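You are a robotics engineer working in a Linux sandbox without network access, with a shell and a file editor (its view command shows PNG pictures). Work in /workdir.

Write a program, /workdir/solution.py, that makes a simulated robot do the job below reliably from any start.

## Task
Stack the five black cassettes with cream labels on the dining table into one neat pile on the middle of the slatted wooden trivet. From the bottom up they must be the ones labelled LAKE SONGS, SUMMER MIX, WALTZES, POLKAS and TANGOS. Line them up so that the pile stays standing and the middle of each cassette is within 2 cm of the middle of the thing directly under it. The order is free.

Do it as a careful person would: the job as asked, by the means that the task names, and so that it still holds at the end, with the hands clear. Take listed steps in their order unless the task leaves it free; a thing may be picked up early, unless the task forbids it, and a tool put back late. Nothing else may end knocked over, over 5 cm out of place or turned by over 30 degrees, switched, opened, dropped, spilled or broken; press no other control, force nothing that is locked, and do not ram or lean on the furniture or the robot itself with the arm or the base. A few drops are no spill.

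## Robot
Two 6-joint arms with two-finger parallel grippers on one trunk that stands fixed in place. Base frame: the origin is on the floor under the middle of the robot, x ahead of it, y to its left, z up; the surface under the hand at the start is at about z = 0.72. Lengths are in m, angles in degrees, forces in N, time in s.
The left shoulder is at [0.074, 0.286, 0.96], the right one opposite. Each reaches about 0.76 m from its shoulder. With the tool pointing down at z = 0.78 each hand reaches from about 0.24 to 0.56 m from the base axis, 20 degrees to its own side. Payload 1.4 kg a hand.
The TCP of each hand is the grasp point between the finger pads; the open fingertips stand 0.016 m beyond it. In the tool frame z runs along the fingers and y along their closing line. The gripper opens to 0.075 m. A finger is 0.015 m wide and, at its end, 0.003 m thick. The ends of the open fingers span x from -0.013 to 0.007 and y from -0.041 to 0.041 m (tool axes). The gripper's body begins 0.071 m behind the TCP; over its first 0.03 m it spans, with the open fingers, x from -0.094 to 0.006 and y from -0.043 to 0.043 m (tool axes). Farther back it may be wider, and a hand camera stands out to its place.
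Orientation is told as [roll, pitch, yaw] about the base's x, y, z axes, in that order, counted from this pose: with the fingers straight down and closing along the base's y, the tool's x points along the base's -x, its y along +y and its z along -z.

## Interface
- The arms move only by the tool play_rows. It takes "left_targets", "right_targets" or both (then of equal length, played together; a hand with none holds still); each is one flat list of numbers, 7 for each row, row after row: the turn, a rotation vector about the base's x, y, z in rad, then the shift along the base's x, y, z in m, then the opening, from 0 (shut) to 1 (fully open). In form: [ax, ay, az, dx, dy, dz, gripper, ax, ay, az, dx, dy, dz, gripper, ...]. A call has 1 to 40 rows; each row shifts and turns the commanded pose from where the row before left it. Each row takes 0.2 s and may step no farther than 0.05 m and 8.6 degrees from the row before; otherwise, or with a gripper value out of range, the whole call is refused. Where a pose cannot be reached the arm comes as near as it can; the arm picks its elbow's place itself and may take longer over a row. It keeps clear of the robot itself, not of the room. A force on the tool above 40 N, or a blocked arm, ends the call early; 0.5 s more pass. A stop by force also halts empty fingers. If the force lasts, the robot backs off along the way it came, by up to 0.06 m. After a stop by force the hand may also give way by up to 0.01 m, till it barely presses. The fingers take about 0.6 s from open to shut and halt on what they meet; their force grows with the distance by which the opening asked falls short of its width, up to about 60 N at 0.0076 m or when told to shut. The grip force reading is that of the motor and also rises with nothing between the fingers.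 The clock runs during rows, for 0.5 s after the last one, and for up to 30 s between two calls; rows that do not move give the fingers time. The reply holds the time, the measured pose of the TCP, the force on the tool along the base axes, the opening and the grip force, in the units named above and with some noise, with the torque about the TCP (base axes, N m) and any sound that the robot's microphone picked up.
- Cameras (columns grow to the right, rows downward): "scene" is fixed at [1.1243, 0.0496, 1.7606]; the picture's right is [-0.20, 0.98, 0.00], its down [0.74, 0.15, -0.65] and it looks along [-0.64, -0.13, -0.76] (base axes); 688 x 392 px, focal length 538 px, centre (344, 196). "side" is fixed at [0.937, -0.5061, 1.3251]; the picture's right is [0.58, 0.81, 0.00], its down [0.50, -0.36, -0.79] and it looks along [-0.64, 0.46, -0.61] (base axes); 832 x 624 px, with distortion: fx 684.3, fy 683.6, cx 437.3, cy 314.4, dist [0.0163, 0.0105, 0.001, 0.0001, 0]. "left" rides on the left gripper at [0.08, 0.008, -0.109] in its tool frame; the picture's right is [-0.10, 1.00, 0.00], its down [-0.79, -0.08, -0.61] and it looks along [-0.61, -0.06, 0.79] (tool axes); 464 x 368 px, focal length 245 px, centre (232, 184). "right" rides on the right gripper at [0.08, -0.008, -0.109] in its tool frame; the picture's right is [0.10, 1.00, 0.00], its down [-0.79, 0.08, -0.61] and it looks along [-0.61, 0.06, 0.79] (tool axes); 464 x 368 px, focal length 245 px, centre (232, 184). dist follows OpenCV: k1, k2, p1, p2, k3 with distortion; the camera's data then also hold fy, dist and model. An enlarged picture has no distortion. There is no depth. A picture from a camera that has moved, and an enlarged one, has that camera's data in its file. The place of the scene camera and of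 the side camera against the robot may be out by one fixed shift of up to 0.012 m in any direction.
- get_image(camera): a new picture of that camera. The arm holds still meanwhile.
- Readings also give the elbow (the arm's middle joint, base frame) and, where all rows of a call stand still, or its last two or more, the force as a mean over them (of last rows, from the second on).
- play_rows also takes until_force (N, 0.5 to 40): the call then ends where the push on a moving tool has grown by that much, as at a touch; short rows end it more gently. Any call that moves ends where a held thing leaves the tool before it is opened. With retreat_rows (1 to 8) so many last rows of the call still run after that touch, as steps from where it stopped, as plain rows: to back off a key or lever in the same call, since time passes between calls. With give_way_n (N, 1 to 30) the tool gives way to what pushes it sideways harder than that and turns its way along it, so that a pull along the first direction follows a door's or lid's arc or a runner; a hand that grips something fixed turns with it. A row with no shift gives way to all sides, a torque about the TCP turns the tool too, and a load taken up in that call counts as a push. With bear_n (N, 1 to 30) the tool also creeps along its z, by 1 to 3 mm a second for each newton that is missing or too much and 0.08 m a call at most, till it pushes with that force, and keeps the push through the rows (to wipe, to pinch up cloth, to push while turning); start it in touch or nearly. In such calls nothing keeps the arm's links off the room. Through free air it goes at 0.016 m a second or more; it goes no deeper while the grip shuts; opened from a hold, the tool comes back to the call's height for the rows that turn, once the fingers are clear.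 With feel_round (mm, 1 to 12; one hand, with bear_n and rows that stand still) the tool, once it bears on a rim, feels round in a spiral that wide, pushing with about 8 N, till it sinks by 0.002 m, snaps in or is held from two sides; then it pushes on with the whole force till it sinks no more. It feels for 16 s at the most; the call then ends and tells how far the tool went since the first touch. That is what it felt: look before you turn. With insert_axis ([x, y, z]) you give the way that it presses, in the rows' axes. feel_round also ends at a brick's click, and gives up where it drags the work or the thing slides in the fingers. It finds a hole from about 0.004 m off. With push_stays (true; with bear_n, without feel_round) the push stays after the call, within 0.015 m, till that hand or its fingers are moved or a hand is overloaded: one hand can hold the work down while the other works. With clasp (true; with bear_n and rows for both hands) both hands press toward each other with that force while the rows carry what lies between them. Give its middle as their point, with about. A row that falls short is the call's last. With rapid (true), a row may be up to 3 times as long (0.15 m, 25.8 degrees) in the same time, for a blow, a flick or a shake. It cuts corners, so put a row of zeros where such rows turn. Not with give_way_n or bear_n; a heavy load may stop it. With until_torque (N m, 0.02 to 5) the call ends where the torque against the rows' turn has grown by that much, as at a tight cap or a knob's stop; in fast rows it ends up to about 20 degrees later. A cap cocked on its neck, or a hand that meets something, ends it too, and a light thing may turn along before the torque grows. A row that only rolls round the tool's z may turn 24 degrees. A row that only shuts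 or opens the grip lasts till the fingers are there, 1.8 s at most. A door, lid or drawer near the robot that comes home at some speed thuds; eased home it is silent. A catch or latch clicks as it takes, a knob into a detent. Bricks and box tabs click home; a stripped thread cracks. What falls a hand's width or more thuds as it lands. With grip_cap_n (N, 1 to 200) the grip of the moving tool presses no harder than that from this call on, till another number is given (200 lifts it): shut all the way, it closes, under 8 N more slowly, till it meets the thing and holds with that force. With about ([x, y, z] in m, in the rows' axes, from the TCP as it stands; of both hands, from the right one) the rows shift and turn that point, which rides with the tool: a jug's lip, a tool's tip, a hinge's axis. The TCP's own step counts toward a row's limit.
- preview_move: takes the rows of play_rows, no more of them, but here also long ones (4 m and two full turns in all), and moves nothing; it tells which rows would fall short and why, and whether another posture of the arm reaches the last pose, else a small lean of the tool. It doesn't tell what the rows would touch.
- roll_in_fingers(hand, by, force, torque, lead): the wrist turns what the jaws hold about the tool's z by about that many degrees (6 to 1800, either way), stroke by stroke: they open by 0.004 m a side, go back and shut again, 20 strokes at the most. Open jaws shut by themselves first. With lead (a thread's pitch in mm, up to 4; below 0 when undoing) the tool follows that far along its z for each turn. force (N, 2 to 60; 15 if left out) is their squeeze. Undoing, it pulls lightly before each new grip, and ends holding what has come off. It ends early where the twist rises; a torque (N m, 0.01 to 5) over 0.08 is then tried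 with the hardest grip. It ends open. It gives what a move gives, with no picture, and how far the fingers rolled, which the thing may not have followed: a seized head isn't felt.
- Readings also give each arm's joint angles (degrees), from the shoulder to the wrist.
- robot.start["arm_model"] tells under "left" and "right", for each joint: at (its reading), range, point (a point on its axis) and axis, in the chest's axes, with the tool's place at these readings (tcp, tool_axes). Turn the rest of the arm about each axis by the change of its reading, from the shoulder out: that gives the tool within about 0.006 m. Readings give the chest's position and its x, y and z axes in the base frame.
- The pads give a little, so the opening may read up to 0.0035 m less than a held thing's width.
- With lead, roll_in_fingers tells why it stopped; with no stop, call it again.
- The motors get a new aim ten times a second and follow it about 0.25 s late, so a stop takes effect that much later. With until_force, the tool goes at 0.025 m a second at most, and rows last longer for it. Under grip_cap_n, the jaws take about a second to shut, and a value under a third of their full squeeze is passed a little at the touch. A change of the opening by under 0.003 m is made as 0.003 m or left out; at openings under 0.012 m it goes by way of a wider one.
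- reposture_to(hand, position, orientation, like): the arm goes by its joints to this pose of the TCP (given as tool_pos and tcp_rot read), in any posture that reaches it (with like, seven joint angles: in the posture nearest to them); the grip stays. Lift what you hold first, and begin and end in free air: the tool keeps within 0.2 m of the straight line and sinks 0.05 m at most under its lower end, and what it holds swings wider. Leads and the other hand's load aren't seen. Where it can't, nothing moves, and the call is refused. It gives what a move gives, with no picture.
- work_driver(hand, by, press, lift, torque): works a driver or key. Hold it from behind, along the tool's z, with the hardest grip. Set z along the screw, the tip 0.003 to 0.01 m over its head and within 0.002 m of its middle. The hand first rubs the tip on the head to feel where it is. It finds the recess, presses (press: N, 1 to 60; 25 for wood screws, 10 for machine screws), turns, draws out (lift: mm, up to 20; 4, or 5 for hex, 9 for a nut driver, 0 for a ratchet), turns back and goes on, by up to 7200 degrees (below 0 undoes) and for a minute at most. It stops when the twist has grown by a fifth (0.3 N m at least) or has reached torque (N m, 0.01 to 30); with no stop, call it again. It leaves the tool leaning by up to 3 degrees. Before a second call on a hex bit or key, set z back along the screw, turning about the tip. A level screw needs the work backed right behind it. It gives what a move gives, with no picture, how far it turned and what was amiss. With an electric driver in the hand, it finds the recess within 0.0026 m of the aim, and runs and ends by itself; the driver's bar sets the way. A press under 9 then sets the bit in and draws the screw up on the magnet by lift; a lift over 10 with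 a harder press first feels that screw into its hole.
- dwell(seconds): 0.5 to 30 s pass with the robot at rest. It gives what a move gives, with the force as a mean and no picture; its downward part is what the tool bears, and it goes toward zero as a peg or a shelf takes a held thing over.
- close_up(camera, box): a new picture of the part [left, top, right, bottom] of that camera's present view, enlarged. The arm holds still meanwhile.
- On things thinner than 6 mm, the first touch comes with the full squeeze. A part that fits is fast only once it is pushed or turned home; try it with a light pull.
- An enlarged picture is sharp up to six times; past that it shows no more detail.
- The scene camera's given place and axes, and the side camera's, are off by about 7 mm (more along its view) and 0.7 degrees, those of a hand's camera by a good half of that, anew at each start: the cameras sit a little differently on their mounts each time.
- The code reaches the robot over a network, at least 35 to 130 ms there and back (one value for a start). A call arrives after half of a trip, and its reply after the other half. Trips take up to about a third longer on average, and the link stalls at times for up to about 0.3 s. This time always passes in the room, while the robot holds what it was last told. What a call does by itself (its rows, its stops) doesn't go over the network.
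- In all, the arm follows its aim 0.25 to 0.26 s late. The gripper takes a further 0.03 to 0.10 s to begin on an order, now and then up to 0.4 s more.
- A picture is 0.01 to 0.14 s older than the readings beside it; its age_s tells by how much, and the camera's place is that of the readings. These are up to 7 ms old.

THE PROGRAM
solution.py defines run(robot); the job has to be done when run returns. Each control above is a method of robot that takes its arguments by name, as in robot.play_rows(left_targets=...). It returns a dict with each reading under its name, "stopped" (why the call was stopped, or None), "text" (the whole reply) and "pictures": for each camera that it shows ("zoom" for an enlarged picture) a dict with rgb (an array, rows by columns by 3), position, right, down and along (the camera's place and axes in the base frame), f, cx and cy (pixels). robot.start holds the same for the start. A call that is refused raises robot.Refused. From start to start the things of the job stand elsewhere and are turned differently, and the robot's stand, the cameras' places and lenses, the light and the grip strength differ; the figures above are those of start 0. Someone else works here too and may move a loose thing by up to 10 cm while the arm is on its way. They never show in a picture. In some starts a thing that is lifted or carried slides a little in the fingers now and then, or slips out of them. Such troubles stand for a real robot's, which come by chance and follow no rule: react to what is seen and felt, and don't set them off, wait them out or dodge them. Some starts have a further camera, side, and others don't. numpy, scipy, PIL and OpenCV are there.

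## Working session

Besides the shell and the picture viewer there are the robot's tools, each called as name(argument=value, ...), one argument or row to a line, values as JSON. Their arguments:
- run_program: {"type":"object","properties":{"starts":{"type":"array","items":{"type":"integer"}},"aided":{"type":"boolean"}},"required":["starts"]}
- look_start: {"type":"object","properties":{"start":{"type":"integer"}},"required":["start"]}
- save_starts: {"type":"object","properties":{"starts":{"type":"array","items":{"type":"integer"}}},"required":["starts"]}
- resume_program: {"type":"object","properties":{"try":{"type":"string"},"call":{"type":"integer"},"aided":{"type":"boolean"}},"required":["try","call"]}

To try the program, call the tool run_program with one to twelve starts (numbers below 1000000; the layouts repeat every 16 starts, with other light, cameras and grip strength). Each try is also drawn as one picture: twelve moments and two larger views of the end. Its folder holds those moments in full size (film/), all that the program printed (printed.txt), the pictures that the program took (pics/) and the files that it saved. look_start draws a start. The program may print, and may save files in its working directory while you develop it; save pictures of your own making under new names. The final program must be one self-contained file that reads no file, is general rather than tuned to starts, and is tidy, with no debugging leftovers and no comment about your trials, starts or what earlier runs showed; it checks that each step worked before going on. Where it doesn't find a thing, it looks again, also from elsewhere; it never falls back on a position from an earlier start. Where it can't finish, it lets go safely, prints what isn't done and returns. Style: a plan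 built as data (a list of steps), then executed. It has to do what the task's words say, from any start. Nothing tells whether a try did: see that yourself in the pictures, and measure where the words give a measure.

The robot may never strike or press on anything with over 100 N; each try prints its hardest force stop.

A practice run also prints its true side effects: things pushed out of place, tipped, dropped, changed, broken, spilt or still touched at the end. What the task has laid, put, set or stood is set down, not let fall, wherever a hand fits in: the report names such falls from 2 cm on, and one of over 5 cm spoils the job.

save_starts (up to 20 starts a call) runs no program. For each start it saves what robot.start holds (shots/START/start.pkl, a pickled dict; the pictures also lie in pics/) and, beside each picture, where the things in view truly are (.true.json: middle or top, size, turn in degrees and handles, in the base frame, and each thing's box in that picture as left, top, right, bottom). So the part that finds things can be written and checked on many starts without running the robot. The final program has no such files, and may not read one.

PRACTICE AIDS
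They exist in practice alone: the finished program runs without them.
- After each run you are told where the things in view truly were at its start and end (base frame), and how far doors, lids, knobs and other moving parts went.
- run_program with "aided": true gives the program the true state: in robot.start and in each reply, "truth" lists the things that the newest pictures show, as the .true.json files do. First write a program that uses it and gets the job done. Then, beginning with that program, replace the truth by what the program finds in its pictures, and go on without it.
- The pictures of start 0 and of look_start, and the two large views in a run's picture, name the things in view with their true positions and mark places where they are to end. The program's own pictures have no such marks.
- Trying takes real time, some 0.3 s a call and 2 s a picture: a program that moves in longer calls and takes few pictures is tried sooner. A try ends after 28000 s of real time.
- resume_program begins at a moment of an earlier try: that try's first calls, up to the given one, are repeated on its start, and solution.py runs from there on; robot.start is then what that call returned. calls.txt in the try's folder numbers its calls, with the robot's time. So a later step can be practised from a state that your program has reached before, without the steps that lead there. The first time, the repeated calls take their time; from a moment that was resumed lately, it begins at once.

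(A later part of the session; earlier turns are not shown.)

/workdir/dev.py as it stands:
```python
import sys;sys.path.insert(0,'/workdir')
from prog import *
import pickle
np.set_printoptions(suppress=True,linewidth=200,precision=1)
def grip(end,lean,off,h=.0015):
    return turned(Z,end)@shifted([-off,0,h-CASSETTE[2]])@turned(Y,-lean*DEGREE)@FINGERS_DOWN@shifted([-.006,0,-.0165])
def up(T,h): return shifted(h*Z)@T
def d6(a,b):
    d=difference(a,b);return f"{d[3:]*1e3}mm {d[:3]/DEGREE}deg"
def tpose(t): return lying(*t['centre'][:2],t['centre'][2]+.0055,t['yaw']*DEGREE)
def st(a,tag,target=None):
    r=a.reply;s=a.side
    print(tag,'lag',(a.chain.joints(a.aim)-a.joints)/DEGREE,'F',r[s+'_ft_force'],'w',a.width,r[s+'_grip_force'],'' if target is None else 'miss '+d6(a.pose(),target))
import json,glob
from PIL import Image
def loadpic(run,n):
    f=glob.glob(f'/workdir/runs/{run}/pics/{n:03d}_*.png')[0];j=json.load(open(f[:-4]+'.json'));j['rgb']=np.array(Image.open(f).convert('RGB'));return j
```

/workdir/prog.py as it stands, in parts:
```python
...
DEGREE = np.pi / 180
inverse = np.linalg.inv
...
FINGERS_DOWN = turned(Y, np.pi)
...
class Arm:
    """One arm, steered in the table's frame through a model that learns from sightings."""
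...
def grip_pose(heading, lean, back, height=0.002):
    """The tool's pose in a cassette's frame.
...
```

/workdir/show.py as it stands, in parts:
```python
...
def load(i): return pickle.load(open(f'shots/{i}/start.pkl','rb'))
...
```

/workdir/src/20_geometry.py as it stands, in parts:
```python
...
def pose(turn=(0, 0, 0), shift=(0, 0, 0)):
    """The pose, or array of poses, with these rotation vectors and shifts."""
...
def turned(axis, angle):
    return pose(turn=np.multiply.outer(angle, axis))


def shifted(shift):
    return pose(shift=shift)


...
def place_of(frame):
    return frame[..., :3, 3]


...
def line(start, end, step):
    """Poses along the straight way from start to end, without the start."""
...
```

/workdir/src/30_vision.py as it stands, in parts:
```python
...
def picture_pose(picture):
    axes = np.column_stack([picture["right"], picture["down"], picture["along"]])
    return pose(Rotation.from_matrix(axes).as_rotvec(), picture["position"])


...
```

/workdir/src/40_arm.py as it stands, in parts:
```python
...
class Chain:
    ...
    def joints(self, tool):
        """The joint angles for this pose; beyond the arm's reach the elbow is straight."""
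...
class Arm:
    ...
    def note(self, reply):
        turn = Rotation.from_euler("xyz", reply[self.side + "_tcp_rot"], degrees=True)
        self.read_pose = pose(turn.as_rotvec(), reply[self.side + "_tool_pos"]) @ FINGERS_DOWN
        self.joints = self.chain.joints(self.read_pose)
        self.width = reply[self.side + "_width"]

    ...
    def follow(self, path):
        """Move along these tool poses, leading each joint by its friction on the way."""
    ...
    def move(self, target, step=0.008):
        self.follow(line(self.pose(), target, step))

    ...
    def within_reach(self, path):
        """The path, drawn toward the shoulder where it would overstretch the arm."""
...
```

```bash
cd /workdir; cat runs/010_start7/dev.txt | head -100;  cat runs/010_start15/dev.txt | head -100
```

```text
21    trivet scene 0.83 0.83 0.002
26    fingers left [ 4.7 -0.3 -2.6] -0.2
28    guide WALTZES 2.0 [ 0.6 -1.   2.4]mm [ 2.  -3.1  0.4]deg True
31    guide LAKE SONGS 2.0 [ 0.6 -3.5 -0.8]mm [0.  0.3 0.1]deg True
34    guide POLKAS 2.0 [0.7 0.3 3.8]mm [-0.6 -0.   0.4]deg True
40    fingers right [-2.4  0.2  0.2] -0.31
43    guide TANGOS 2.0 [-0.9  4.9  0.1]mm [ 0.1 -1.6 -2.2]deg True
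46    guide POLKAS 2.0 [-5.8  4.5  2.5]mm [ 0.7  0.  -0.1]deg True
48    guide SUMMER MIX 2.0 [ 1.6 -0.5 -1.7]mm [-0.2  0.1 -0.3]deg True
49    costs LAKE SONGS None 4.4 heading 5 inward 0.004
49    approach LAKE SONGS left lean 28 [ 0.  41.9  8.5]
53    guide LAKE SONGS 2.0 [ 2.5  0.7 -2.3]mm [ 0.1 -0.2  0. ]deg True
56    guide LAKE SONGS 2.0 [-0.8 -1.1  1.5]mm [ 0.1 -0.   0.1]deg True
59    down [-0.2  0.8  1.7]mm [-0.   0.1  0. ]deg
64    trivet scene 0.83 0.83 0.0
69    costs LAKE SONGS 4.22 4.17 heading 5 inward 0.0
69    approach LAKE SONGS left lean 48 [-43.5   0.    5.4]
72    guide LAKE SONGS 2.0 [-3.3 -1.3  0.3]mm [-0.2  0.8 -0.3]deg True
75    guide LAKE SONGS 1.8 [ 0.4 -0.3  0.4]mm [ 0.1 -0.1 -0.1]deg True
78    down [-1.8 -0.   0. ]mm [-0.   0.1 -0.1]deg
81    load LAKE SONGS 1.8 [-0.  -1.9  0.8]mm [ 0.2 -0.1  0.1]deg [-25.1  -0.1  37. ]
83    load LAKE SONGS 0 None None
90    FORCE 15.4
90    touch 0.0 [ 2.3 -1.7  3.3]mm [-0.3 -0.6 -0.1]deg
94    trivet scene 0.49 0.49 0.0
99    placed LAKE SONGS [ 2.5 -1.8 11. ]mm [  -0.    -0.  -139.2]deg
99    costs SUMMER MIX None 6.27 heading 5 inward 0.0022
99    approach SUMMER MIX right lean 28 [ 0.  41.9  8.5]
102    guide SUMMER MIX 2.0 [-0.3  0.4  0.2]mm [-0.2 -0.  -0.1]deg True
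105    guide SUMMER MIX 2.0 [0.3 0.7 2.1]mm [ 0.1 -0.2  0. ]deg True
111    down [ 0.3 -1.1  0.3]mm [-0.  -0.  -0.3]deg
116    trivet scene 0.49 0.49 0.0
121    costs SUMMER MIX 4.95 4.43 heading 5 inward 0.0022
121    approach SUMMER MIX right lean 48 [43.5 -0.   5.4]
122    FORCE 14.3
124    guide SUMMER MIX 2.0 [-2.5  2.1 -0.5]mm [ 0.3  0.5 -0.3]deg True
127    guide SUMMER MIX 2.0 [-0.5 -1.3  1. ]mm [ 0.  -0.2 -0.1]deg True
132 SETBACK take the fingers did not get down beside SUMMER MIX
134    trivet scene 0.49 0.49 0.0
139    placed LAKE SONGS [ 2.5 -1.9 11. ]mm [  -0.    -0.  -139.2]deg
139    costs SUMMER MIX 5.96 3.87 heading 5 inward 0.0022
139    approach SUMMER MIX right lean 12 [64.6  0.   8.7]
142    guide SUMMER MIX 2.0 [-1.2  1.3 -0.5]mm [0.3 0.5 0. ]deg True
145    guide SUMMER MIX 0.58 [ 1.1 -0.7  0.8]mm [-0.1 -0.5 -0.1]deg True
150 SETBACK drag the fingers did not get down beside SUMMER MIX
153    trivet scene 0.48 0.48 0.0
158    placed LAKE SONGS [ 2.5 -1.9 11. ]mm [  -0.    -0.  -139.3]deg
158    costs SUMMER MIX 5.97 3.87 heading 5 inward 0.0022
158    approach SUMMER MIX right lean 12 [64.6  0.   8.7]
161    guide SUMMER MIX 2.0 [-0.9  1.5 -0.5]mm [0.3 0.5 0.1]deg True
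164    guide SUMMER MIX 0.59 [ 0.7 -0.9  0.2]mm [-0.2 -0.2 -0.1]deg True
169 SETBACK drag the fingers did not get down beside SUMMER MIX
172    trivet scene 0.49 0.49 0.0
177    placed LAKE SONGS [ 2.5 -1.9 11. ]mm [  -0.    -0.  -139.3]deg
177    costs SUMMER MIX 5.98 3.89 heading 5 inward 0.0022
177    approach SUMMER MIX right lean 12 [64.6  0.   8.7]
180    guide SUMMER MIX 2.0 [-1.3  0.4 -0.5]mm [0.2 0.5 0. ]deg True
183    guide SUMMER MIX 0.58 [1.1 0.  0.4]mm [-0.1 -0.4  0.1]deg True
188 SETBACK drag the fingers did not get down beside SUMMER MIX
191    trivet scene 0.49 0.49 0.0
196    placed LAKE SONGS [ 2.5 -1.9 11. ]mm [  -0.    -0.  -139.2]deg
196    costs SUMMER MIX 5.99 3.9 heading 5 inward 0.0022
196    approach SUMMER MIX right lean 12 [64.6  0.   8.7]
199    guide SUMMER MIX 2.0 [-0.7  0.8 -0.5]mm [0.2 0.4 0. ]deg True
202    guide SUMMER MIX 0.59 [ 1.  -0.2  0.5]mm [-0.3 -0.3  0.1]deg True
207 SETBACK drag the fingers did not get down beside SUMMER MIX
210    trivet scene 0.48 0.49 0.0
215    placed LAKE SONGS [ 2.5 -1.9 11. ]mm [  -0.    -0.  -139.2]deg
215    costs SUMMER MIX 6.0 3.9 heading 5 inward 0.0022
215    approach SUMMER MIX right lean 12 [64.6  0.   8.7]
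218    guide SUMMER MIX 2.0 [-0.1  0.2 -0.3]mm [ 0.2  0.2 -0. ]deg True
221    guide SUMMER MIX 0.59 [ 0.4 -0.2  0.5]mm [-0.2 -0.2  0.1]deg True
226 SETBACK drag the fingers did not get down beside SUMMER MIX
229    trivet scene 0.48 0.48 0.0
234    placed LAKE SONGS [ 2.5 -1.9 11. ]mm [  -0.    -0.  -139.2]deg
234    costs SUMMER MIX 6.0 3.9 heading 5 inward 0.0022
234    approach SUMMER MIX right lean 12 [64.6  0.   8.7]
237    guide SUMMER MIX 2.0 [-0.1  0.6 -0.2]mm [0.2 0.2 0. ]deg True
240    guide SUMMER MIX 0.6 [ 0.3 -1.   0.2]mm [-0.2 -0.2  0. ]deg True
245 SETBACK drag the fingers did not get down beside SUMMER MIX
248    trivet scene 0.49 0.49 0.0
253    placed LAKE SONGS [ 2.5 -1.9 11. ]mm [  -0.    -0.  -139.2]deg
253    costs SUMMER MIX 6.0 3.9 heading 5 inward 0.0022
253    approach SUMMER MIX right lean 12 [64.6  0.   8.7]
256    guide SUMMER MIX 2.0 [-0.4  0.8  0.3]mm [0.1 0.3 0.1]deg True
259    guide SUMMER MIX 0.59 [ 0.2 -0.6 -0.4]mm [-0.2 -0.3 -0. ]deg True
264 SETBACK drag the fingers did not get down beside SUMMER MIX
267    trivet scene 0.48 0.49 0.0
272    placed LAKE SONGS [ 2.5 -1.9 11. ]mm [  -0.    -0.  -139.2]deg
272    costs SUMMER MIX 6.0 3.9 heading 5 inward 0.0022
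272    approach SUMMER MIX right lean 12 [64.6  0.   8.7]
275    guide SUMMER MIX 2.0 [-0.8 -0.1 -0.1]mm [ 0.1  0.4 -0. ]deg True
278    guide SUMMER MIX 0.58 [ 1.1  0.4 -0.2]mm [-0.2 -0.3  0.1]deg True
283 SETBACK drag the fingers did not get down beside SUMMER MIX
286    trivet scene 0.48 0.48 0.0
291    placed LAKE SONGS [ 2.5 -1.9 11. ]mm [  -0.    -0.  -139.2]deg
291    costs SUMMER MIX 6.0 3.91 heading 5 inward 0.0022
291    approach SUMMER MIX right lean 12 [64.6  0.   8.7]
294    guide SUMMER MIX 2.0 [-0.5  0.4  0. ]mm [0.1 0.2 0. ]deg True
297    guide SUMMER MIX 0.59 [ 0.8 -0.6  0.2]mm [-0.2 -0.3  0. ]deg True
21    trivet scene 0.87 0.76 0.0032
26    fingers left [ 0.9 -4.1  0.8] 0.42
29    guide LAKE SONGS 2.0 [-5.3  3.2 -6.9]mm [ 1.7  3.1 -0.9]deg True
33    guide WALTZES 2.0 [-3.7 -1.4  0.4]mm [-0.7  0.4 -0.1]deg True
35    guide POLKAS 2.0 [ 1.8 -0.   0.1]mm [-0.3  0.   0.2]deg True
41    fingers right [-10.   -5.1  13.9] 1.87
46    fingers right [-9.6  6.9 14. ] -2.45
51    fingers right [ 1.6 -0.2 -2.9] 0.1
54    guide SUMMER MIX 2.0 [-3.1  9.8 -1.9]mm [1.5 0.1 0.2]deg True
57    guide TANGOS 2.0 [ 0.4  6.5 -0.1]mm [ 0.3 -0.1  0.2]deg True
60    guide POLKAS 2.0 [3.1 0.6 0.7]mm [0.1 0.1 0. ]deg True
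61    costs LAKE SONGS 4.55 3.79 heading -30 inward 0.0
61    approach LAKE SONGS left lean 48 [20.5 -0.   5.4]
64    guide LAKE SONGS 2.0 [-11.5   4.5  -2.6]mm [ 1.3  2.4 -0.3]deg True
68    guide LAKE SONGS 1.98 [10.7 -3.6  5.2]mm [-0.3 -1.6  0.2]deg True
73 SETBACK take the fingers did not get down beside LAKE SONGS
75    trivet scene 0.87 0.87 0.0
80    costs LAKE SONGS 5.28 4.09 heading -30 inward 0.0
80    approach LAKE SONGS left lean 12 [-64.6   0.    8.7]
83    guide LAKE SONGS 2.0 [-0.2 -0.   0.3]mm [0.3 0.2 0.2]deg True
88    guide LAKE SONGS 0.6 [ 2.6  1.7 -1.1]mm [ 0.2 -0.3  0.2]deg True
93 SETBACK drag the fingers did not get down beside LAKE SONGS
96    trivet scene 0.87 0.87 0.0
101    costs LAKE SONGS 5.15 4.08 heading -30 inward 0.0
101    approach LAKE SONGS left lean 12 [-64.6   0.    8.7]
104    guide LAKE SONGS 2.0 [-1.  -1.6  0.8]mm [ 0.4  0.2 -0.1]deg True
107    guide LAKE SONGS 0.58 [ 2.   2.  -0.7]mm [ 0.1 -0.2  0.2]deg True
112 SETBACK drag the fingers did not get down beside LAKE SONGS
115    trivet scene 0.87 0.87 0.0
120    costs LAKE SONGS 5.14 4.07 heading -30 inward 0.0
120    approach LAKE SONGS left lean 12 [64.6  0.   8.7]
125    guide LAKE SONGS 0.87 [ 2.6 -2.7  0.9]mm [-0.5 -0.2  0. ]deg True
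128    guide LAKE SONGS 1.62 [-0.6 -0.1 -0.7]mm [ 0.  -0.2 -0.1]deg True
138    down [-3.   1.2 -1.8]mm [ 0.3  0.4 -3.3]deg
143    trivet scene 0.87 0.87 0.0
148    costs LAKE SONGS 2.54 None heading -30 inward 0.0
148    approach LAKE SONGS left lean 48 [32.5 -0.   5.4]
150    guide LAKE SONGS 2.0 [ 0.9 -1.1  0.6]mm [ 0.3 -0.1 -0. ]deg True
153    guide LAKE SONGS 1.98 [ 0.7  2.1 -0.7]mm [ 0.2 -0.2  0.4]deg True
158 SETBACK take the fingers did not get down beside LAKE SONGS
160    trivet scene 0.87 0.87 0.0
165    costs LAKE SONGS 4.54 2.99 heading -30 inward 0.0
165    approach LAKE SONGS left lean 20 [ 0.  44.2  8.7]
168    guide LAKE SONGS 2.0 [ 1.9  0.9 -0.1]mm [ 0.1 -0.4  0.1]deg True
171    guide LAKE SONGS 2.0 [ 0.4 -2.2  0.7]mm [-0.1 -0.2 -0.1]deg True
176 SETBACK drag the fingers did not get down beside LAKE SONGS
179    trivet scene 0.87 0.87 0.0
184    costs LAKE SONGS 4.55 3.0 heading -30 inward 0.0
184    approach LAKE SONGS left lean 20 [ 0.  44.2  8.7]
187    guide LAKE SONGS 2.0 [ 1.5  0.3 -0.2]mm [ 0.1 -0.4 -0.2]deg True
190    guide LAKE SONGS 2.0 [-0.4 -0.8  0.5]mm [-0.1 -0.1  0.1]deg True
195 SETBACK drag the fingers did not get down beside LAKE SONGS
198    trivet scene 0.87 0.87 0.0
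203    costs LAKE SONGS 4.54 2.99 heading -30 inward 0.0
203    approach LAKE SONGS left lean 20 [ 0.  44.2  8.7]
206    guide LAKE SONGS 2.0 [ 0.9  1.1 -0.6]mm [ 0.  -0.2 -0.1]deg True
209    guide LAKE SONGS 2.0 [ 0.3 -1.6  1. ]mm [ 0.  -0.2 -0. ]deg True
214 SETBACK drag the fingers did not get down beside LAKE SONGS
217    trivet scene 0.87 0.87 0.0
222    costs LAKE SONGS 4.54 2.99 heading -30 inward 0.0
222    approach LAKE SONGS left lean 20 [ 0.  44.2  8.7]
225    guide LAKE SONGS 2.0 [ 1.1  0.8 -1. ]mm [ 0.1 -0.2 -0.1]deg True
228    guide LAKE SONGS 2.0 [-0.4 -1.8  1. ]mm [ 0.  -0.1  0. ]deg True
233 SETBACK drag the fingers did not get down beside LAKE SONGS
236    trivet scene 0.87 0.87 0.0
241    costs LAKE SONGS 4.54 2.99 heading -30 inward 0.0
241    approach LAKE SONGS left lean 20 [ 0.  44.2  8.7]
244    guide LAKE SONGS 2.0 [ 0.8  0.7 -0.6]mm [ 0.1 -0.1 -0.1]deg True
247    guide LAKE SONGS 2.0 [ 0.1 -1.3  0.5]mm [-0.1 -0.2 -0. ]deg True
252 SETBACK drag the fingers did not get down beside LAKE SONGS
255    trivet scene 0.87 0.87 0.0
260    costs LAKE SONGS 4.54 2.99 heading -30 inward 0.0
260    approach LAKE SONGS left lean 20 [ 0.  44.2  8.7]
263    guide LAKE SONGS 2.0 [ 0.2  1.4 -0.6]mm [ 0.  -0.2  0. ]deg True
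266    guide LAKE SONGS 2.0 [ 0.3 -2.3  0.8]mm [-0.1 -0.1 -0.1]deg True
271 SETBACK drag the fingers did not get down beside LAKE SONGS
274    trivet scene 0.87 0.87 0.0
279    costs LAKE SONGS 4.54 2.99 heading -30 inward 0.0
279    approach LAKE SONGS left lean 20 [ 0.  44.2  8.7]
282    guide LAKE SONGS 2.0 [ 0.5  1.  -0.7]mm [ 0.  -0.2 -0. ]deg True
285    guide LAKE SONGS 2.0 [ 0.1 -1.6  1.1]mm [-0.  -0.1 -0. ]deg True
290 SETBACK drag the fingers did not get down beside LAKE SONGS
293    trivet scene 0.87 0.87 0.0
298    costs LAKE SONGS 4.54 2.99 heading -30 inward 0.0
298    approach LAKE SONGS left lean 20 [ 0.  44.2  8.7]
301    guide LAKE SONGS 2.0 [ 0.7  1.1 -0.8]mm [-0.  -0.1 -0. ]deg True
304    guide LAKE SONGS 2.0 [-0.4 -1.6  1.2]mm [-0.1 -0.2 -0.1]deg True
309 SETBACK drag the fingers did not get down beside LAKE SONGS
312    trivet scene 0.87 0.87 0.0
317    costs LAKE SONGS 4.54 2.99 heading -30 inward 0.0
317    approach LAKE SONGS left lean 20 [ 0.  44.2  8.7]
320    guide LAKE SONGS 2.0 [ 0.7  1.2 -0.6]mm [-0.1 -0.1 -0. ]deg True
323    guide LAKE SONGS 2.0 [-0.2 -1.8  0.9]mm [ 0. -0. -0.]deg True
328 SETBACK drag the fingers did not get down beside LAKE SONGS
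331    trivet scene 0.87 0.87 0.0
336    costs LAKE SONGS 4.54 2.99 heading -30 inward 0.0
336    approach LAKE SONGS left lean 20 [ 0.  44.2  8.7]
339    guide LAKE SONGS 2.0 [ 0.2  1.  -0.5]mm [ 0.1 -0.1  0.1]deg True
342    guide LAKE SONGS 2.0 [ 0.2 -1.8  0.7]mm [-0.1 -0.1 -0.2]deg True
347 SETBACK drag the fingers did not get down beside LAKE SONGS
```

```bash
cd /workdir; ls runs/010_start7; sed -n 120,160p runs/010_start7/calls.txt | cut -c1-400; ls runs/010_start7/pics | sed -n 60,110p | tr '\n' ' '
```

```text
calls.txt
dev.txt
film
film.png
pics
printed.txt
solution.py
120 151.3 s close_up
121 151.4 s close_up
122 155.5 s play_rows
123 155.6 s close_up
124 155.7 s close_up
125 157.3 s play_rows
126 158.7 s play_rows
127 158.8 s close_up
128 160.2 s play_rows
129 161.6 s play_rows
130 163.1 s play_rows
131 164.9 s play_rows
132 166.2 s play_rows
133 171.4 s play_rows
134 171.5 s close_up
135 171.6 s close_up
136 171.7 s close_up
137 171.8 s close_up
138 171.9 s close_up
139 172.1 s close_up
140 175.3 s play_rows
141 179.7 s play_rows
142 179.8 s close_up
143 182.2 s play_rows
144 183.6 s play_rows
145 183.7 s close_up
146 185.2 s play_rows
147 186.8 s play_rows
148 188.2 s play_rows
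149 189.8 s play_rows
150 191.4 s play_rows
151 196.4 s play_rows
152 197.9 s play_rows
153 198.0 s close_up
154 198.1 s close_up
155 198.2 s close_up
156 198.4 s close_up
157 198.5 s close_up
158 198.6 s close_up
159 201.8 s play_rows
160 206.0 s play_rows
036_zoom.png 037_zoom.json 037_zoom.png 043_zoom.json 043_zoom.png 045_zoom.json 045_zoom.png 047_zoom.json 047_zoom.png 049_zoom.json 049_zoom.png 051_zoom.json 051_zoom.png 052_zoom.json 052_zoom.png 055_zoom.json 055_zoom.png 060_zoom.json 060_zoom.png 061_zoom.json 061_zoom.png 065_zoom.json 065_zoom.png 075_zoom.json 075_zoom.png 076_zoom.json 076_zoom.png 077_zoom.json 077_zoom.png 078_zoom.json 078_zoom.png 079_zoom.json 079_zoom.png 080_zoom.json 080_zoom.png 083_zoom.json 083_zoom.png 084_zoom.json 084_zoom.png 087_zoom.json 087_zoom.png 095_zoom.json 095_zoom.png 098_zoom.json 098_zoom.png 111_zoom.json 111_zoom.png 112_zoom.json 112_zoom.png 113_zoom.json 113_zoom.png 
```

```bash
cd /workdir; cat > t8.py <<'E'
from dev import *
for run in ('011_start4','011_start15'):
    log,chain=pickle.load(open(f'runs/{run}/log.pkl','rb'))
    print(run)
    for l in log:
        if l['ih'] is None: print(l['tag'],'none');continue
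        true=l['W']@inverse(l['ih'])
        raw=np.delete(l['raw'],2)
        print(f"{str(l['tag']):18s}",'q',l['q']/DEGREE,'raw-q',raw-l['q']/DEGREE,'aim-q',(chain.joints(l['aim'])-l['q'])/DEGREE,'true-q',(chain.joints(true)-l['q'])/DEGREE,d6(l['read'],true))
E
python t8.py
```

```text
011_start4
(0, -90, 20, 0)    q [  6.3  56.7  51.3  73.4 -19.9  96.4] raw-q [ -12.7    0.    -0.    -0.    90.  -192.9] aim-q [ 0.   0.1  0.9 -0.1 -0.   0.3] true-q [  0.9  -8.   14.3 -11.9  -0.2  -0.6] [-3.2  6.3  2.3]mm [ 0.4 -5.3  1.4]deg
(0, -90, 20, 10)   q [  7.   40.8  84.7  48.8 -20.8  97.2] raw-q [ -14.    -0.1    0.    -0.1   89.9 -194.4] aim-q [ 0.1  0.3 -2.9  1.  -0.2  0.3] true-q [ 0.7 -5.5  8.7 -8.7 -0.2 -0.7] [-3.8  4.6  6.2]mm [ 0.3 -5.1  1.3]deg
(0, -90, 20, 20)   q [  7.9  30.6 102.9  29.4 -22.4  97.9] raw-q [ -15.8   -0.     0.1   -0.    90.1 -195.8] aim-q [ 0.  -0.   0.  -0.1 -0.1  0.1] true-q [ 0.7 -5.1  7.1 -7.7 -0.3 -0.7] [-3.2  4.6 12.6]mm [ 0.3 -5.5  1.3]deg
(0, -90, 20, 10)   q [  7.1  40.8  82.3  49.5 -21.2  97.4] raw-q [ -14.3    0.1   -0.1    0.1   90.  -194.9] aim-q [-0.1  0.2 -0.5  0.3  0.1  0.1] true-q [ 0.9 -6.   9.4 -9.5 -0.3 -0.8] [-3.2  6.5  7.7]mm [ 0.4 -5.7  1.6]deg
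(0, -90, 20, 0)    q [  6.5  57.4  51.4  73.4 -20.   96.9] raw-q [ -13.     0.1   -0.1    0.    90.  -193.9] aim-q [-0.1 -0.7  0.9 -0.1  0.1 -0.2] true-q [  0.9  -7.7  13.4 -11.6  -0.2  -0.7] [-0.6  7.   4.2]mm [ 0.5 -5.6  1.5]deg
(0, -90, 20, -5)   q [  6.1  70.6  28.9  89.8 -19.4  96.6] raw-q [ -12.2   -0.1    0.3   -0.1   90.  -193.2] aim-q [-0.1 -0.9 -1.4  0.1  0.  -0.2] true-q [  0.8 -13.2  20.  -17.5  -0.3  -0.8] [18.2  8.7 22.3]mm [  1.  -10.4   1.6]deg
(0, -90, 20, 0)    q [  6.4  55.3  53.1  72.2 -20.   96.9] raw-q [ -12.8    0.    -0.     0.    90.1 -193.8] aim-q [-0.1  1.5 -0.9  1.1  0.1 -0.1] true-q [  0.7 -11.3  19.6 -15.8  -0.3  -0.8] [-8.2  3.9  5.9]mm [ 0.6 -7.2  1.4]deg
(0, -90, 20, 5)    q [  6.7  47.8  70.7  59.9 -20.5  97.2] raw-q [ -13.4    0.     0.    -0.1   90.  -194.4] aim-q [-0.   0.2 -1.9  0.9  0.1 -0.1] true-q [  0.8  -6.5  12.  -10.3  -0.3  -0.7] [-8.8  4.4 -0.1]mm [ 0.2 -4.6  1.4]deg
(0, -90, 45, 0)    q [ 14.6  67.6  37.5  88.3 -41.5 109.5] raw-q [ -29.2   -0.1    0.2   -0.2   90.1 -219. ] aim-q [ 0.7  4.  -7.9  5.2 -1.6  1.5] true-q [  1.1 -12.   18.7 -16.6   0.   -0.2] [ 9.  12.  15.9]mm [ 2.6 -9.5  1.2]deg
(0, -90, 45, 10)   q [ 16.2  49.3  72.3  62.3 -43.9 112.2] raw-q [ -32.4    0.1   -0.1    0.1   90.  -224.4] aim-q [ 0.4  2.7 -4.5  4.8 -1.5  1.5] true-q [ 1.1 -5.6 14.7 -9.2 -0.   0.2] [-32.1  -0.6 -18.4]mm [ 0.  -0.2  1. ]deg
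(0, -90, 45, 0)    q [ 14.7  67.   38.7  87.3 -41.7 109.2] raw-q [ -29.4    0.1   -0.2    0.2   90.  -218.5] aim-q [ 0.5  4.6 -9.1  6.2 -1.3  1.8] true-q [  1.2 -11.1  17.6 -15.5   0.   -0.1] [ 6.9 12.3 13.4]mm [ 2.4 -8.6  1.2]deg
(0, 0, 10, 0)      q [-4.5 39.9 83.5 48.6  1.  -4.2] raw-q [ 8.9 -0.1  0.1 -0.1 90.   8.4] aim-q [ 0.2 -1.5  1.9 -2.3 -0.3  0.1] true-q [-0.1 -6.2  9.6 -9.3 -0.1 -1.7] [-2.9 -1.8  3.9]mm [-0.9 -6.   1.6]deg
(0, 0, 30, 0)      q [ -5.4  23.5 112.7  15.8   2.9  -4.6] raw-q [10.8  0.   0.   0.  90.1  9.3] aim-q [ 0.4 -1.1  1.8 -2.6 -0.4  0.3] true-q [-0.1 -5.5  6.8 -7.1  0.  -1.7] [-4.  -1.7 12.9]mm [-1.4 -5.7  1.4]deg
(0, 0, 45, 0)      q [ -6.1  16.3 131.3 -10.6   4.6  -4.4] raw-q [12.1  0.1  0.1 -0.2 90.   8.8] aim-q [ 0.4 -0.3  1.4 -2.9 -0.6  0.4] true-q [-0.3 -5.7  7.1 -7.8  0.3 -1.6] [-8.1 -1.7 17.4]mm [-1.6 -6.3  1. ]deg
(0, -45, 30, 0)    q [  6.5  31.1 100.   30.2 -21.6  47.6] raw-q [-13.   -0.    0.1  -0.1  89.9 -95.2] aim-q [ 0.8 -0.1 -0.3 -0.3 -1.7  0.7] true-q [ 0.8 -5.6  7.9 -8.2 -0.4 -0.7] [-4.2  4.2  9.8]mm [ 0.1 -5.6  1.3]deg
(2, -90, 20, 0)    q [-21.2  19.8 114.6  38.1 -17.   67.8] raw-q [  42.4    0.1   -0.1    0.1   90.  -135.6] aim-q [ 1.2  0.4 -0.9  0.9 -1.8  1. ] true-q [-1.  -4.4  5.4 -7.1 -0.1 -2.3] [-0.3 -7.3  5. ]mm [-2.5 -4.8  1.2]deg
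(2, -90, 20, -15)  q [-17.6  37.7  88.6  61.8 -21.5  71.5] raw-q [  35.2   -0.    -0.    -0.    90.  -143. ] aim-q [ 1.1  0.7 -1.   0.7 -1.9  1.1] true-q [ -0.7  -5.7   8.9 -10.3  -0.1  -2.2] [-1.3 -5.3 -1.7]mm [-1.8 -6.   1.3]deg
(2, -90, 20, 0)    q [-21.1  20.5 114.2  38.3 -17.2  68. ] raw-q [  42.2    0.     0.1   -0.    90.  -136. ] aim-q [ 1.1 -0.3 -0.5  0.7 -1.6  0.8] true-q [-0.8 -4.4  5.4 -7.  -0.  -2.3] [ 0.1 -5.7  5.3]mm [-2.3 -4.8  1.4]deg
(2, -90, 20, 15)   q [-26.6   5.9 136.1  16.   -9.7  64.2] raw-q [  53.2   -0.1    0.1   -0.1   89.9 -128.4] aim-q [ 1.5 -0.2  0.2  0.1 -2.2  1. ] true-q [-1.6 -5.   4.8 -6.1  0.4 -3. ] [-3.2 -8.2 10.6]mm [-3.5 -4.7  1.3]deg
(2, -40, -10, 0)   q [-33.2  36.5  93.   61.9   1.9   6.8] raw-q [ 66.4   0.1  -0.   -0.   90.  -13.6] aim-q [ 0.5 -1.3  1.3 -1.6 -0.6  0.5] true-q [-1.9 -4.6  6.9 -8.6 -0.3 -3.6] [ -5.2 -13.7  -6. ]mm [-3.4 -5.4  1.7]deg
(2, -40, 0, 0)     q [-32.5  27.2 105.5  48.9   0.5   7.8] raw-q [ 65.    0.   -0.   -0.   90.  -15.5] aim-q [ 0.5 -1.4  1.2 -1.4 -0.5  0.2] true-q [-2.2 -4.6  6.1 -7.6  0.1 -3.7] [ -5.5 -13.6  -0.9]mm [-3.4 -5.1  1.5]deg
(2, -40, 10, 0)    q [-32.   18.3 116.9  36.4  -0.8   8.2] raw-q [ 64.   -0.    0.   -0.   89.9 -16.4] aim-q [ 0.9 -1.5  1.7 -1.7 -0.7  0.5] true-q [-2.3 -4.9  5.8 -7.2  0.4 -3.7] [ -5.4 -12.9   3.1]mm [-3.7 -5.   1.4]deg
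(2, -40, 30, 0)    q [-30.2   2.5 139.8   9.8  -4.2   8.6] raw-q [ 60.4  -0.1   0.   -0.   90.  -17.2] aim-q [ 1.2 -1.1  1.3 -1.8 -1.3  1. ] true-q [-2.8 -5.7  5.1 -5.8  1.7 -3.8] [ -6.8 -11.   11.3]mm [-3.6 -5.   1.3]deg
(2, -40, 45, 0)    q [-28.   -5.6 155.9 -13.5  -7.7   8.7] raw-q [ 56.   -0.    0.1   0.   90.1 -17.4] aim-q [ 1.4 -0.1  1.2 -2.1 -1.7  0.8] true-q [-3.3 -6.9  4.9 -4.4  2.6 -3.5] [-9.5 -8.9 16.6]mm [-3.6 -4.8  1. ]deg
(2, -40, 0, 0)     q [-32.8  27.2 105.4  48.9   0.8   7.6] raw-q [ 65.6  -0.    0.    0.   90.  -15.2] aim-q [ 0.8 -1.5  1.3 -1.3 -0.8  0.4] true-q [-1.8 -4.5  6.1 -7.5 -0.  -3.7] [ -4.6 -12.2  -1. ]mm [-3.5 -5.   1.9]deg
(2, 40, 20, 0)     q [-45.1  26.2 105.1  47.7  18.4 -84.9] raw-q [ 90.2   0.1  -0.    0.   90.  169.7] aim-q [-0.5 -0.6  0.4 -0.5  1.6 -0.5] true-q [-3.1 -3.2  4.2 -6.   0.2 -4.9] [ -7.  -20.1   3.3]mm [-4.7 -4.4  1.6]deg
(2, -110, 40, 0)   q [-10.4  31.2 101.2  54.4 -37.5 101.8] raw-q [  20.8    0.1   -0.    -0.    90.  -203.7] aim-q [ 1.   1.5 -2.2  2.6 -1.7  1.8] true-q [-0.2 -4.9  7.2 -9.  -0.  -2. ] [ 0.3 -1.3  1.3]mm [-0.9 -5.4  1.4]deg
011_start15
(0, -90, 20, 0)    q [ 12.6  59.9  46.3  78.1 -19.5 103.2] raw-q [ -25.2   -0.1    0.1   -0.    90.  -206.4] aim-q [-0.2  0.4 -0.6  0.4 -0.1 -0.1] true-q [ 1.1 -3.6  6.6 -5.5 -0.9  0.5] [0.3 6.5 1.5]mm [-0.3 -2.8  0.7]deg
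(0, -90, 20, 10)   q [ 13.7  43.9  77.9  54.1 -21.7 104.7] raw-q [ -27.4   -0.1    0.    -0.    90.  -209.4] aim-q [-0.  -0.4 -0.4  0.1 -0.1 -0.1] true-q [ 1.  -2.6  4.  -4.2 -1.1  0.3] [-0.2  4.9  4. ]mm [-0.4 -3.   0.6]deg
(0, -90, 20, 20)   q [ 15.3  32.7  99.4  33.8 -24.4 105.8] raw-q [ -30.5   -0.1    0.1   -0.2   90.  -211.5] aim-q [ 0.   0.2 -0.3  0.3 -0.1  0. ] true-q [ 1.  -2.5  3.3 -3.4 -1.   0.2] [-1.4  4.6  7.6]mm [-0.1 -2.9  0.5]deg
(0, -90, 20, 10)   q [ 13.9  43.4  77.4  54.5 -22.1 104.5] raw-q [ -27.8   -0.     0.    -0.1   90.1 -208.9] aim-q [-0.2  0.   0.1 -0.2  0.3  0.1] true-q [ 1.2 -3.   4.6 -4.7 -1.   0.3] [-0.9  6.5  4.7]mm [-0.2 -3.2  0.8]deg
(0, -90, 20, 0)    q [ 12.4  60.7  44.9  78.5 -19.8 102.9] raw-q [ -24.8   -0.1    0.1   -0.    90.  -205.8] aim-q [-0.  -0.4  0.7  0.   0.3  0.3] true-q [ 1.1 -3.6  7.  -5.8 -1.2  0.4] [ 0.3  6.  -0.1]mm [-0.6 -2.8  0.8]deg
(0, -90, 20, -5)   q [ 12.   65.8  33.8  87.1 -18.9 102.5] raw-q [ -24.1   -0.     0.1    0.    90.  -204.9] aim-q [-0.2  4.5 -7.4  5.2  0.3 -0. ] true-q [ 1.  -6.5 12.4 -9.  -1.   0.2] [-0.8  5.6  0.2]mm [-0.3 -3.3  0.9]deg
(0, -90, 20, 0)    q [ 12.4  58.2  51.3  75.4 -19.7 103.4] raw-q [ -24.8   -0.1    0.2   -0.1   90.  -206.7] aim-q [-0.   2.1 -5.7  3.1  0.2 -0.2] true-q [ 0.8 -3.7  7.  -5.8 -1.   0.2] [-1.1  3.4 -0.1]mm [-0.4 -2.7  0.7]deg
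(0, -90, 20, 5)    q [ 13.1  49.6  66.6  62.9 -20.9 104.1] raw-q [ -26.2   -0.    -0.1    0.1   90.  -208.2] aim-q [-0.1  1.  -2.7  2.4  0.3 -0.2] true-q [ 0.9 -2.3  4.  -4.  -1.2  0.5] [0.7 4.2 1.9]mm [-0.6 -2.7  0.4]deg
(0, -90, 45, 0)    q [ 20.6  64.3  43.   88.2 -39.6 116.3] raw-q [ -41.1   -0.     0.2   -0.1   90.  -232.6] aim-q [  0.7   7.9 -14.3  10.7  -1.6   2.5] true-q [ 0.9 -4.3  8.2 -6.8 -0.8  0.6] [ 0.3  5.6 -0.3]mm [ 0.4 -3.4  0.6]deg
(0, -90, 45, 10)   q [ 21.5  55.5  62.3  71.7 -42.  117.3] raw-q [ -43.1   -0.     0.2   -0.    90.  -234.7] aim-q [ 1.2  3.2 -6.9  7.  -2.4  4.8] true-q [ 1.1 -2.6  4.8 -4.5 -0.9  1. ] [-0.3  6.6  1.7]mm [ 0.3 -3.2  0.5]deg
(0, -90, 45, 0)    q [ 20.3  64.6  42.8  88.3 -39.1 114.7] raw-q [ -40.6   -0.2    0.4   -0.3   90.  -229.3] aim-q [  0.9   7.7 -14.1  10.7  -2.2   4.1] true-q [ 1.  -4.3  8.2 -6.7 -0.8  0.8] [-0.   6.7 -0.2]mm [ 0.3 -3.4  0.7]deg
(0, 0, 10, 0)      q [ 2.1 40.9 82.1 50.   0.5  1. ] raw-q [-4.2 -0.   0.1  0.1 90.  -2. ] aim-q [ 0.5 -3.1  4.2 -4.2 -0.9  1.6] true-q [ 1.  -3.3  5.  -4.6 -2.   0.1] [-1.9  1.7  2.1]mm [-1.8 -3.   0.7]deg
(0, 0, 30, 0)      q [  2.5  24.4 111.7  17.5  -0.5   1.2] raw-q [-5.  -0.1  0.  -0.  90.  -2.4] aim-q [ 0.6 -2.5  3.6 -4.7 -1.1  1.5] true-q [ 1.1 -3.   3.4 -3.  -2.4  0.1] [-2.8  0.7  7.6]mm [-1.9 -2.8 -0.1]deg
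(0, 0, 45, 0)      q [  2.8  17.  130.4  -8.9  -1.2   1.1] raw-q [-5.6 -0.1  0.   0.1 90.  -2.1] aim-q [ 0.8 -1.5  3.1 -5.  -1.3  1.5] true-q [ 1.  -3.5  3.9 -3.6 -2.3 -0.1] [-5.8 -0.3 10.1]mm [-1.5 -3.2 -0.5]deg
(0, -45, 30, 0)    q [ 13.   33.9  95.2  35.4 -22.1  53.6] raw-q [ -26.    -0.1    0.    -0.    89.9 -107.2] aim-q [ 1.6 -0.6  0.7 -0.8 -3.4  2.2] true-q [ 1.2 -2.7  3.6 -3.3 -1.6  0.5] [-2.5  4.3  6. ]mm [-0.7 -2.9  0.3]deg
(2, -90, 20, 0)    q [-14.3  24.9 107.8  42.  -16.1  73.8] raw-q [  28.6   -0.    -0.     0.1   90.  -147.5] aim-q [ 1.8 -0.5 -0.4  1.5 -3.4  2.9] true-q [ 0.5 -2.6  3.4 -3.7 -1.  -0.3] [-0.3  0.1  2.5]mm [-1.7 -2.5  0.7]deg
(2, -90, 20, -15)  q [-12.3  43.4  79.5  67.4 -19.3  76.3] raw-q [  24.5    0.    -0.1    0.    90.  -152.7] aim-q [ 1.8  0.5 -1.1  1.5 -3.1  2.8] true-q [ 0.4 -2.7  4.6 -5.1 -1.1 -0.2] [ 1.1 -0.7 -2. ]mm [-1.7 -2.8  0.8]deg
(2, -90, 20, 0)    q [-14.4  25.  107.6  42.4 -16.3  73.5] raw-q [  28.8    0.    -0.     0.    90.  -147.1] aim-q [ 1.9 -0.5 -0.2  1.2 -3.2  3.1] true-q [ 0.4 -2.5  3.2 -3.5 -1.  -0.3] [-0.2 -0.2  2.8]mm [-1.7 -2.4  0.7]deg
(2, -90, 20, 15)   q [-18.2  10.1 132.   17.8 -11.   71. ] raw-q [  36.4    0.    -0.1    0.1   90.  -142. ] aim-q [ 2.6 -0.8 -0.1  1.4 -4.3  3.3] true-q [ 0.2 -3.1  2.8 -2.6 -0.8 -0.6] [-1.8 -0.5  6.8]mm [-1.7 -2.4  0.5]deg
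(2, -40, -10, 0)   q [-26.4  40.2  88.1  64.5   3.8  12.5] raw-q [ 52.8  -0.1   0.1  -0.   90.  -24.9] aim-q [ 0.9 -3.2  3.4 -3.3 -1.3  1.8] true-q [-0.2 -2.8  4.5 -5.  -1.5 -1.1] [-3.  -5.2 -4. ]mm [-2.6 -2.5  1.2]deg
(2, -40, 0, 0)     q [-25.3  31.1 100.3  51.7   1.7  13.5] raw-q [ 50.7  -0.1   0.1  -0.1  90.  -27. ] aim-q [ 1.  -3.5  3.6 -3.2 -1.7  2.2] true-q [-0.1 -3.   4.2 -4.4 -1.3 -0.9] [-3.5 -4.2 -1. ]mm [-2.5 -2.4  0.8]deg
(2, -40, 10, 0)    q [-24.1  21.8 112.5  38.8  -0.9  14.7] raw-q [ 48.2  -0.    0.1  -0.   90.  -29.4] aim-q [ 1.3 -2.9  3.2 -3.  -2.1  2.2] true-q [-0.2 -3.   3.7 -3.8 -1.2 -1. ] [-3.7 -4.1  1.7]mm [-2.5 -2.2  0.6]deg
(2, -40, 30, 0)    q [-20.2   6.5 135.   12.9  -8.   16.9] raw-q [ 40.5  -0.    0.   -0.   90.  -33.7] aim-q [ 1.5 -2.3  2.8 -3.2 -2.4  1.7] true-q [-0.1 -3.6  3.3 -2.8 -0.9 -0.8] [-4.4 -2.3  6.7]mm [-2.1 -2.4  0.2]deg
(2, -40, 45, 0)    q [-16.6  -0.9 150.6  -9.3 -14.5  17. ] raw-q [ 33.2  -0.1   0.1  -0.1  90.  -33.9] aim-q [ 2.  -1.1  2.7 -4.1 -3.1  1.6] true-q [ 0.1 -4.4  3.2 -1.9 -1.  -0.5] [-6.4 -1.1  9.6]mm [-1.9 -2.5 -0.2]deg
(2, -40, 0, 0)     q [-25.3  30.6 100.9  51.4   1.5  13.4] raw-q [ 50.6  -0.    0.1  -0.   90.  -26.8] aim-q [ 0.9 -3.1  3.  -3.  -1.5  2.3] true-q [ 0.1 -2.9  4.  -4.2 -1.3 -1.1] [-2.9 -3.4 -0.8]mm [-2.5 -2.3  1.2]deg
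(2, 40, 20, 0)     q [-36.4  26.5 105.5  45.   16.1 -77.1] raw-q [ 72.9   0.    0.    0.1  90.1 154.3] aim-q [-1.4 -1.9  1.8 -1.3  3.4  0.1] true-q [-0.8 -3.1  4.2 -4.6 -1.3 -1.7] [-5.  -8.   2.3]mm [-3.5 -2.3  0.7]deg
(2, -110, 40, 0)   q [ -4.9  37.6  90.9  61.8 -35.5 107. ] raw-q [   9.7    0.    -0.1    0.1   90.  -214.1] aim-q [ 1.5  1.7 -2.7  4.2 -2.5  4.3] true-q [ 0.2 -2.4  3.5 -4.3 -0.4 -0.3] [1.9 0.1 1.1]mm [-0.6 -2.9  0.5]deg
```

```bash
cd /workdir; cat > t8.py <<'E'
from dev import *
for run in ('011_start4','011_start15'):
    log,chain=pickle.load(open(f'runs/{run}/log.pkl','rb'))
    print(run)
    for l in log[:16]:
        print(f"{str(l['tag']):18s}",d6(l['aim'],l['read']),repr(l['text'][-200:]) if 'short' in l['text'] or 'reach' in l['text'] or l is log[0] else '')
E
python t8.py; cat runs/011_start4/printed.txt | head
```

```text
011_start4
(0, -90, 20, 0)    [3.6 0.1 4.6]mm [ 0.1 -0.8  0.3]deg "right_elbow: [0.1141, -0.272, 1.2211]\nleft joints allow a turn about the tool's z of: [20.0, -40.0]\nchest position: [-0.0, -0.0, 0.9599]\nchest axes: [[1.0, 0.0, 0.0], [0.0, 1.0, 0.0], [0.0, 0.0, 1.0]]"
(0, -90, 20, 10)   [-11.9  -1.5 -11. ]mm [-0.   1.7  0.2]deg 
(0, -90, 20, 20)   [-0.4  0.3 -0.2]mm [0.1 0.2 0.1]deg 
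(0, -90, 20, 10)   [-1.3  0.  -0.7]mm [-0.1  0.   0.1]deg 
(0, -90, 20, 0)    [ 2.3  0.9 -1.6]mm [-0.1 -0.2 -0. ]deg 
(0, -90, 20, -5)   [ -6.9  -0.3 -12.6]mm [-0.3  2.1 -0.1]deg 
(0, -90, 20, 0)    [3.9 0.6 8.5]mm [ 0.1 -1.8 -0.1]deg 
(0, -90, 20, 5)    [-5.7 -0.8 -7. ]mm [-0.2  0.8 -0.1]deg 
(0, -90, 45, 0)    [-3.3 -2.  -2.7]mm [1.8 0.1 0.1]deg 
(0, -90, 45, 10)   [-0.6  0.5 -0.8]mm [ 2.1 -1.4  0.5]deg 
(0, -90, 45, 0)    [-3.  -1.2 -3.1]mm [ 1.7 -0.1  0.5]deg 
(0, 0, 10, 0)      [-2.4 -0.8 -2.3]mm [ 0.4  1.9 -0.1]deg 
(0, 0, 30, 0)      [-1.2 -1.7 -1.6]mm [0.4 1.8 0.1]deg 
(0, 0, 45, 0)      [-1.8 -1.  -1.3]mm [0.4 1.8 0.3]deg 
(0, -45, 30, 0)    [-3.7 -2.1 -3.3]mm [1.3 1.1 0.3]deg 
(2, -90, 20, 0)    [-2.5 -1.2 -1.3]mm [ 1.5 -0.7  0. ]deg 
011_start15
(0, -90, 20, 0)    [-0.5  2.   0.6]mm [ 0.1 -0.2  0.2]deg "_elbow: [0.1449, -0.2741, 1.2151]\nleft joints allow a turn about the tool's z of: [10.0, -20.0]\nchest position: [-0.0001, -0.0001, 0.96]\nchest axes: [[1.0, 0.0, 0.0], [0.0, 1.0, 0.0], [0.0, 0.0, 1.0]]"
(0, -90, 20, 10)   [-2.3 -0.4 -4.8]mm [-0.1  0.6 -0.1]deg 
(0, -90, 20, 20)   [-0.3  0.1  0. ]mm [ 0.1 -0.1  0. ]deg 
(0, -90, 20, 10)   [-0.3  0.4  0.8]mm [-0.3  0.   0.2]deg 
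(0, -90, 20, 0)    [ 2.2  0.  -0.2]mm [-0.2 -0.3  0.3]deg 
(0, -90, 20, -5)   [3.4 1.5 5.5]mm [ 0.2 -2.4  0.2]deg 
(0, -90, 20, 0)    [-7.7 -2.  -7.4]mm [-0.3  0.4 -0.1]deg 
(0, -90, 20, 5)    [-1.2 -0.2 -3.5]mm [-0.1 -0.8 -0.1]deg 
(0, -90, 45, 0)    [ 0.  -0.4  0.2]mm [ 3.  -1.8  0.6]deg 
(0, -90, 45, 10)   [-3.5 -3.5 -8.9]mm [2.8 1.1 1.8]deg 
(0, -90, 45, 0)    [-1.6 -1.2 -1.8]mm [ 3.4 -0.4  1.4]deg 
(0, 0, 10, 0)      [-0.4 -2.3 -3.7]mm [0.6 3.1 1.2]deg 
(0, 0, 30, 0)      [-1.3 -2.5 -5. ]mm [0.1 3.6 1.2]deg 
(0, 0, 45, 0)      [-0.4 -2.8 -4.6]mm [-0.3  3.4  1.2]deg 
(0, -45, 30, 0)    [-1.8 -3.7 -4.1]mm [2.2 2.3 1.3]deg 
(2, -90, 20, 0)    [ 0.3 -1.7 -4.6]mm [ 3.1 -0.5  1.3]deg 
```

```bash
cd /workdir; cat > solution.py <<'E'
import sys;sys.path.insert(0,'/workdir')
from dev import *
def txt(r): return [l for l in r['text'].splitlines() if not l.startswith(('left_','right_','chest'))]
def run(robot):
    a=Arm(robot,'left')
    print(robot.start['arm_model']['left']['range'])
    cs=[t for t in robot.start['truth'] if t['name']=='cassette']
    a.move(shifted([.25,.45,.98])@FINGERS_DOWN,.026)
    W=tpose(cs[0])
    def go(hd,lean,pitch,step=.025):
        T=shifted(place_of(W))@turned(Y,-pitch*DEGREE)@grip_pose(hd*DEGREE,lean*DEGREE,.07,.10)
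        T=a.within_reach(T[None])[0]
        try:a.follow(a.within_reach(line(a.pose(),T,step)))
        except Setback as e:print(e)
        print((hd,lean,pitch),'want',a.chain.joints(a.aim)/DEGREE,'q',a.joints/DEGREE,d6(a.aim,a.read_pose),txt(a.reply),[k for k in a.reply if not k.startswith(('left','right'))])
        for i in range(4):
            r=robot.close_up(camera='left',box=[0,0,100,80]) if i<3 else robot.dwell(seconds=1);a.note(r)
            print('    t',r['t'],d6(a.aim,a.read_pose))
    for s in [(-90,20,0),(-90,20,10),(-90,20,0),(-90,20,-5),(-90,20,0),(-90,45,0),(-90,45,10),(0,10,0)]:go(*s)
    r=robot.preview_move(left_targets=[0,0,0,0,0,0,1]);print(r)
    r=robot.preview_move(left_targets=[0,0,0,0.5,0,0,1]);print(r)
E
```

```text
(no output)
```

run_program(
  starts=[4],
  aided=true,
)

```text
start 4: the program crashed; ended at 5 s after 3 calls; force stops 0; side effects: none; picture: runs/012_start4/film.png
truly, at the start (base frame, m): cassette middle [0.546, 0.268, 0.725], turned -90.0 degrees; slatted trivet middle [0.67, -0.052, 0.724], turned -137.0 degrees; cassette middle [0.542, -0.27, 0.725], turned -90.0 degrees; cassette middle [0.378, 0.098, 0.725], turned -90.0 degrees; cassette middle [0.477, -0.023, 0.725], turned -90.0 degrees; cassette middle [0.402, -0.201, 0.725], turned -90.0 degrees
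truly, at the end (base frame, m): cassette middle [0.546, 0.268, 0.725], turned -90.0 degrees; slatted trivet middle [0.67, -0.052, 0.724], turned -137.0 degrees; cassette middle [0.542, -0.27, 0.725], turned -90.0 degrees; cassette middle [0.378, 0.098, 0.725], turned -90.0 degrees; cassette middle [0.477, -0.023, 0.725], turned -90.0 degrees; cassette middle [0.402, -0.201, 0.725], turned -90.0 degrees
[[-148.0, 173.0], [-88.0, 118.0], [0.0, 0.0], [2.0, 175.0], [-88.0, 88.0], [2.0, 178.0], [-118.0, 118.0]]
(-90, 20, 0) want [  6.4  56.8  52.2  73.3 -19.9  96.8] q [  6.4  56.2  52.5  72.8 -19.9  96.5] [2.  0.7 3.6]mm [ 0.1 -0.8  0.3]deg ['t: 5.2', "left joints allow a turn about the tool's z of: [20.0, -40.0]"] ['stopped', 'text', 't', 'chest position', 'chest axes', 'truth', 'pictures']
Traceback (most recent call last):
  File "solution.py", line 19, in run
    for s in [(-90,20,0),(-90,20,10),(-90,20,0),(-90,20,-5),(-90,20,0),(-90,45,0),(-90,45,10),(0,10,0)]:go(*s)
                                                                                                        ~~^^^^
  File "solution.py", line 17, in go
    r=robot.close_up(camera='left',box=[0,0,100,80]) if i<3 else robot.dwell(seconds=1);a.note(r)
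                                                                                        ~~~~~~^^^
  File "/workdir/prog.py", line 625, in note
    turn = Rotation.from_euler("xyz", reply[self.side + "_tcp_rot"], degrees=True)
                                      ~~~~~^^^^^^^^^^^^^^^^^^^^^^^^
KeyError: 'left_tcp_rot'
```

```bash
cd /workdir; python - <<'E'
s=open('solution.py').read()
s=s.replace("""if i<3 else robot.dwell(seconds=1);a.note(r)
            print('    t',r['t'],d6(a.aim,a.read_pose))""","""if i<3 else robot.dwell(seconds=1)
            if i==3:a.note(r);p=a.read_pose
            else:p=picture_pose(r['pictures']['zoom'])@inverse(a.camera.mount)
            print('    t',r.get('t'),d6(a.aim,p))""")
open('solution.py','w').write(s)
E
```

```text
(no output)
```

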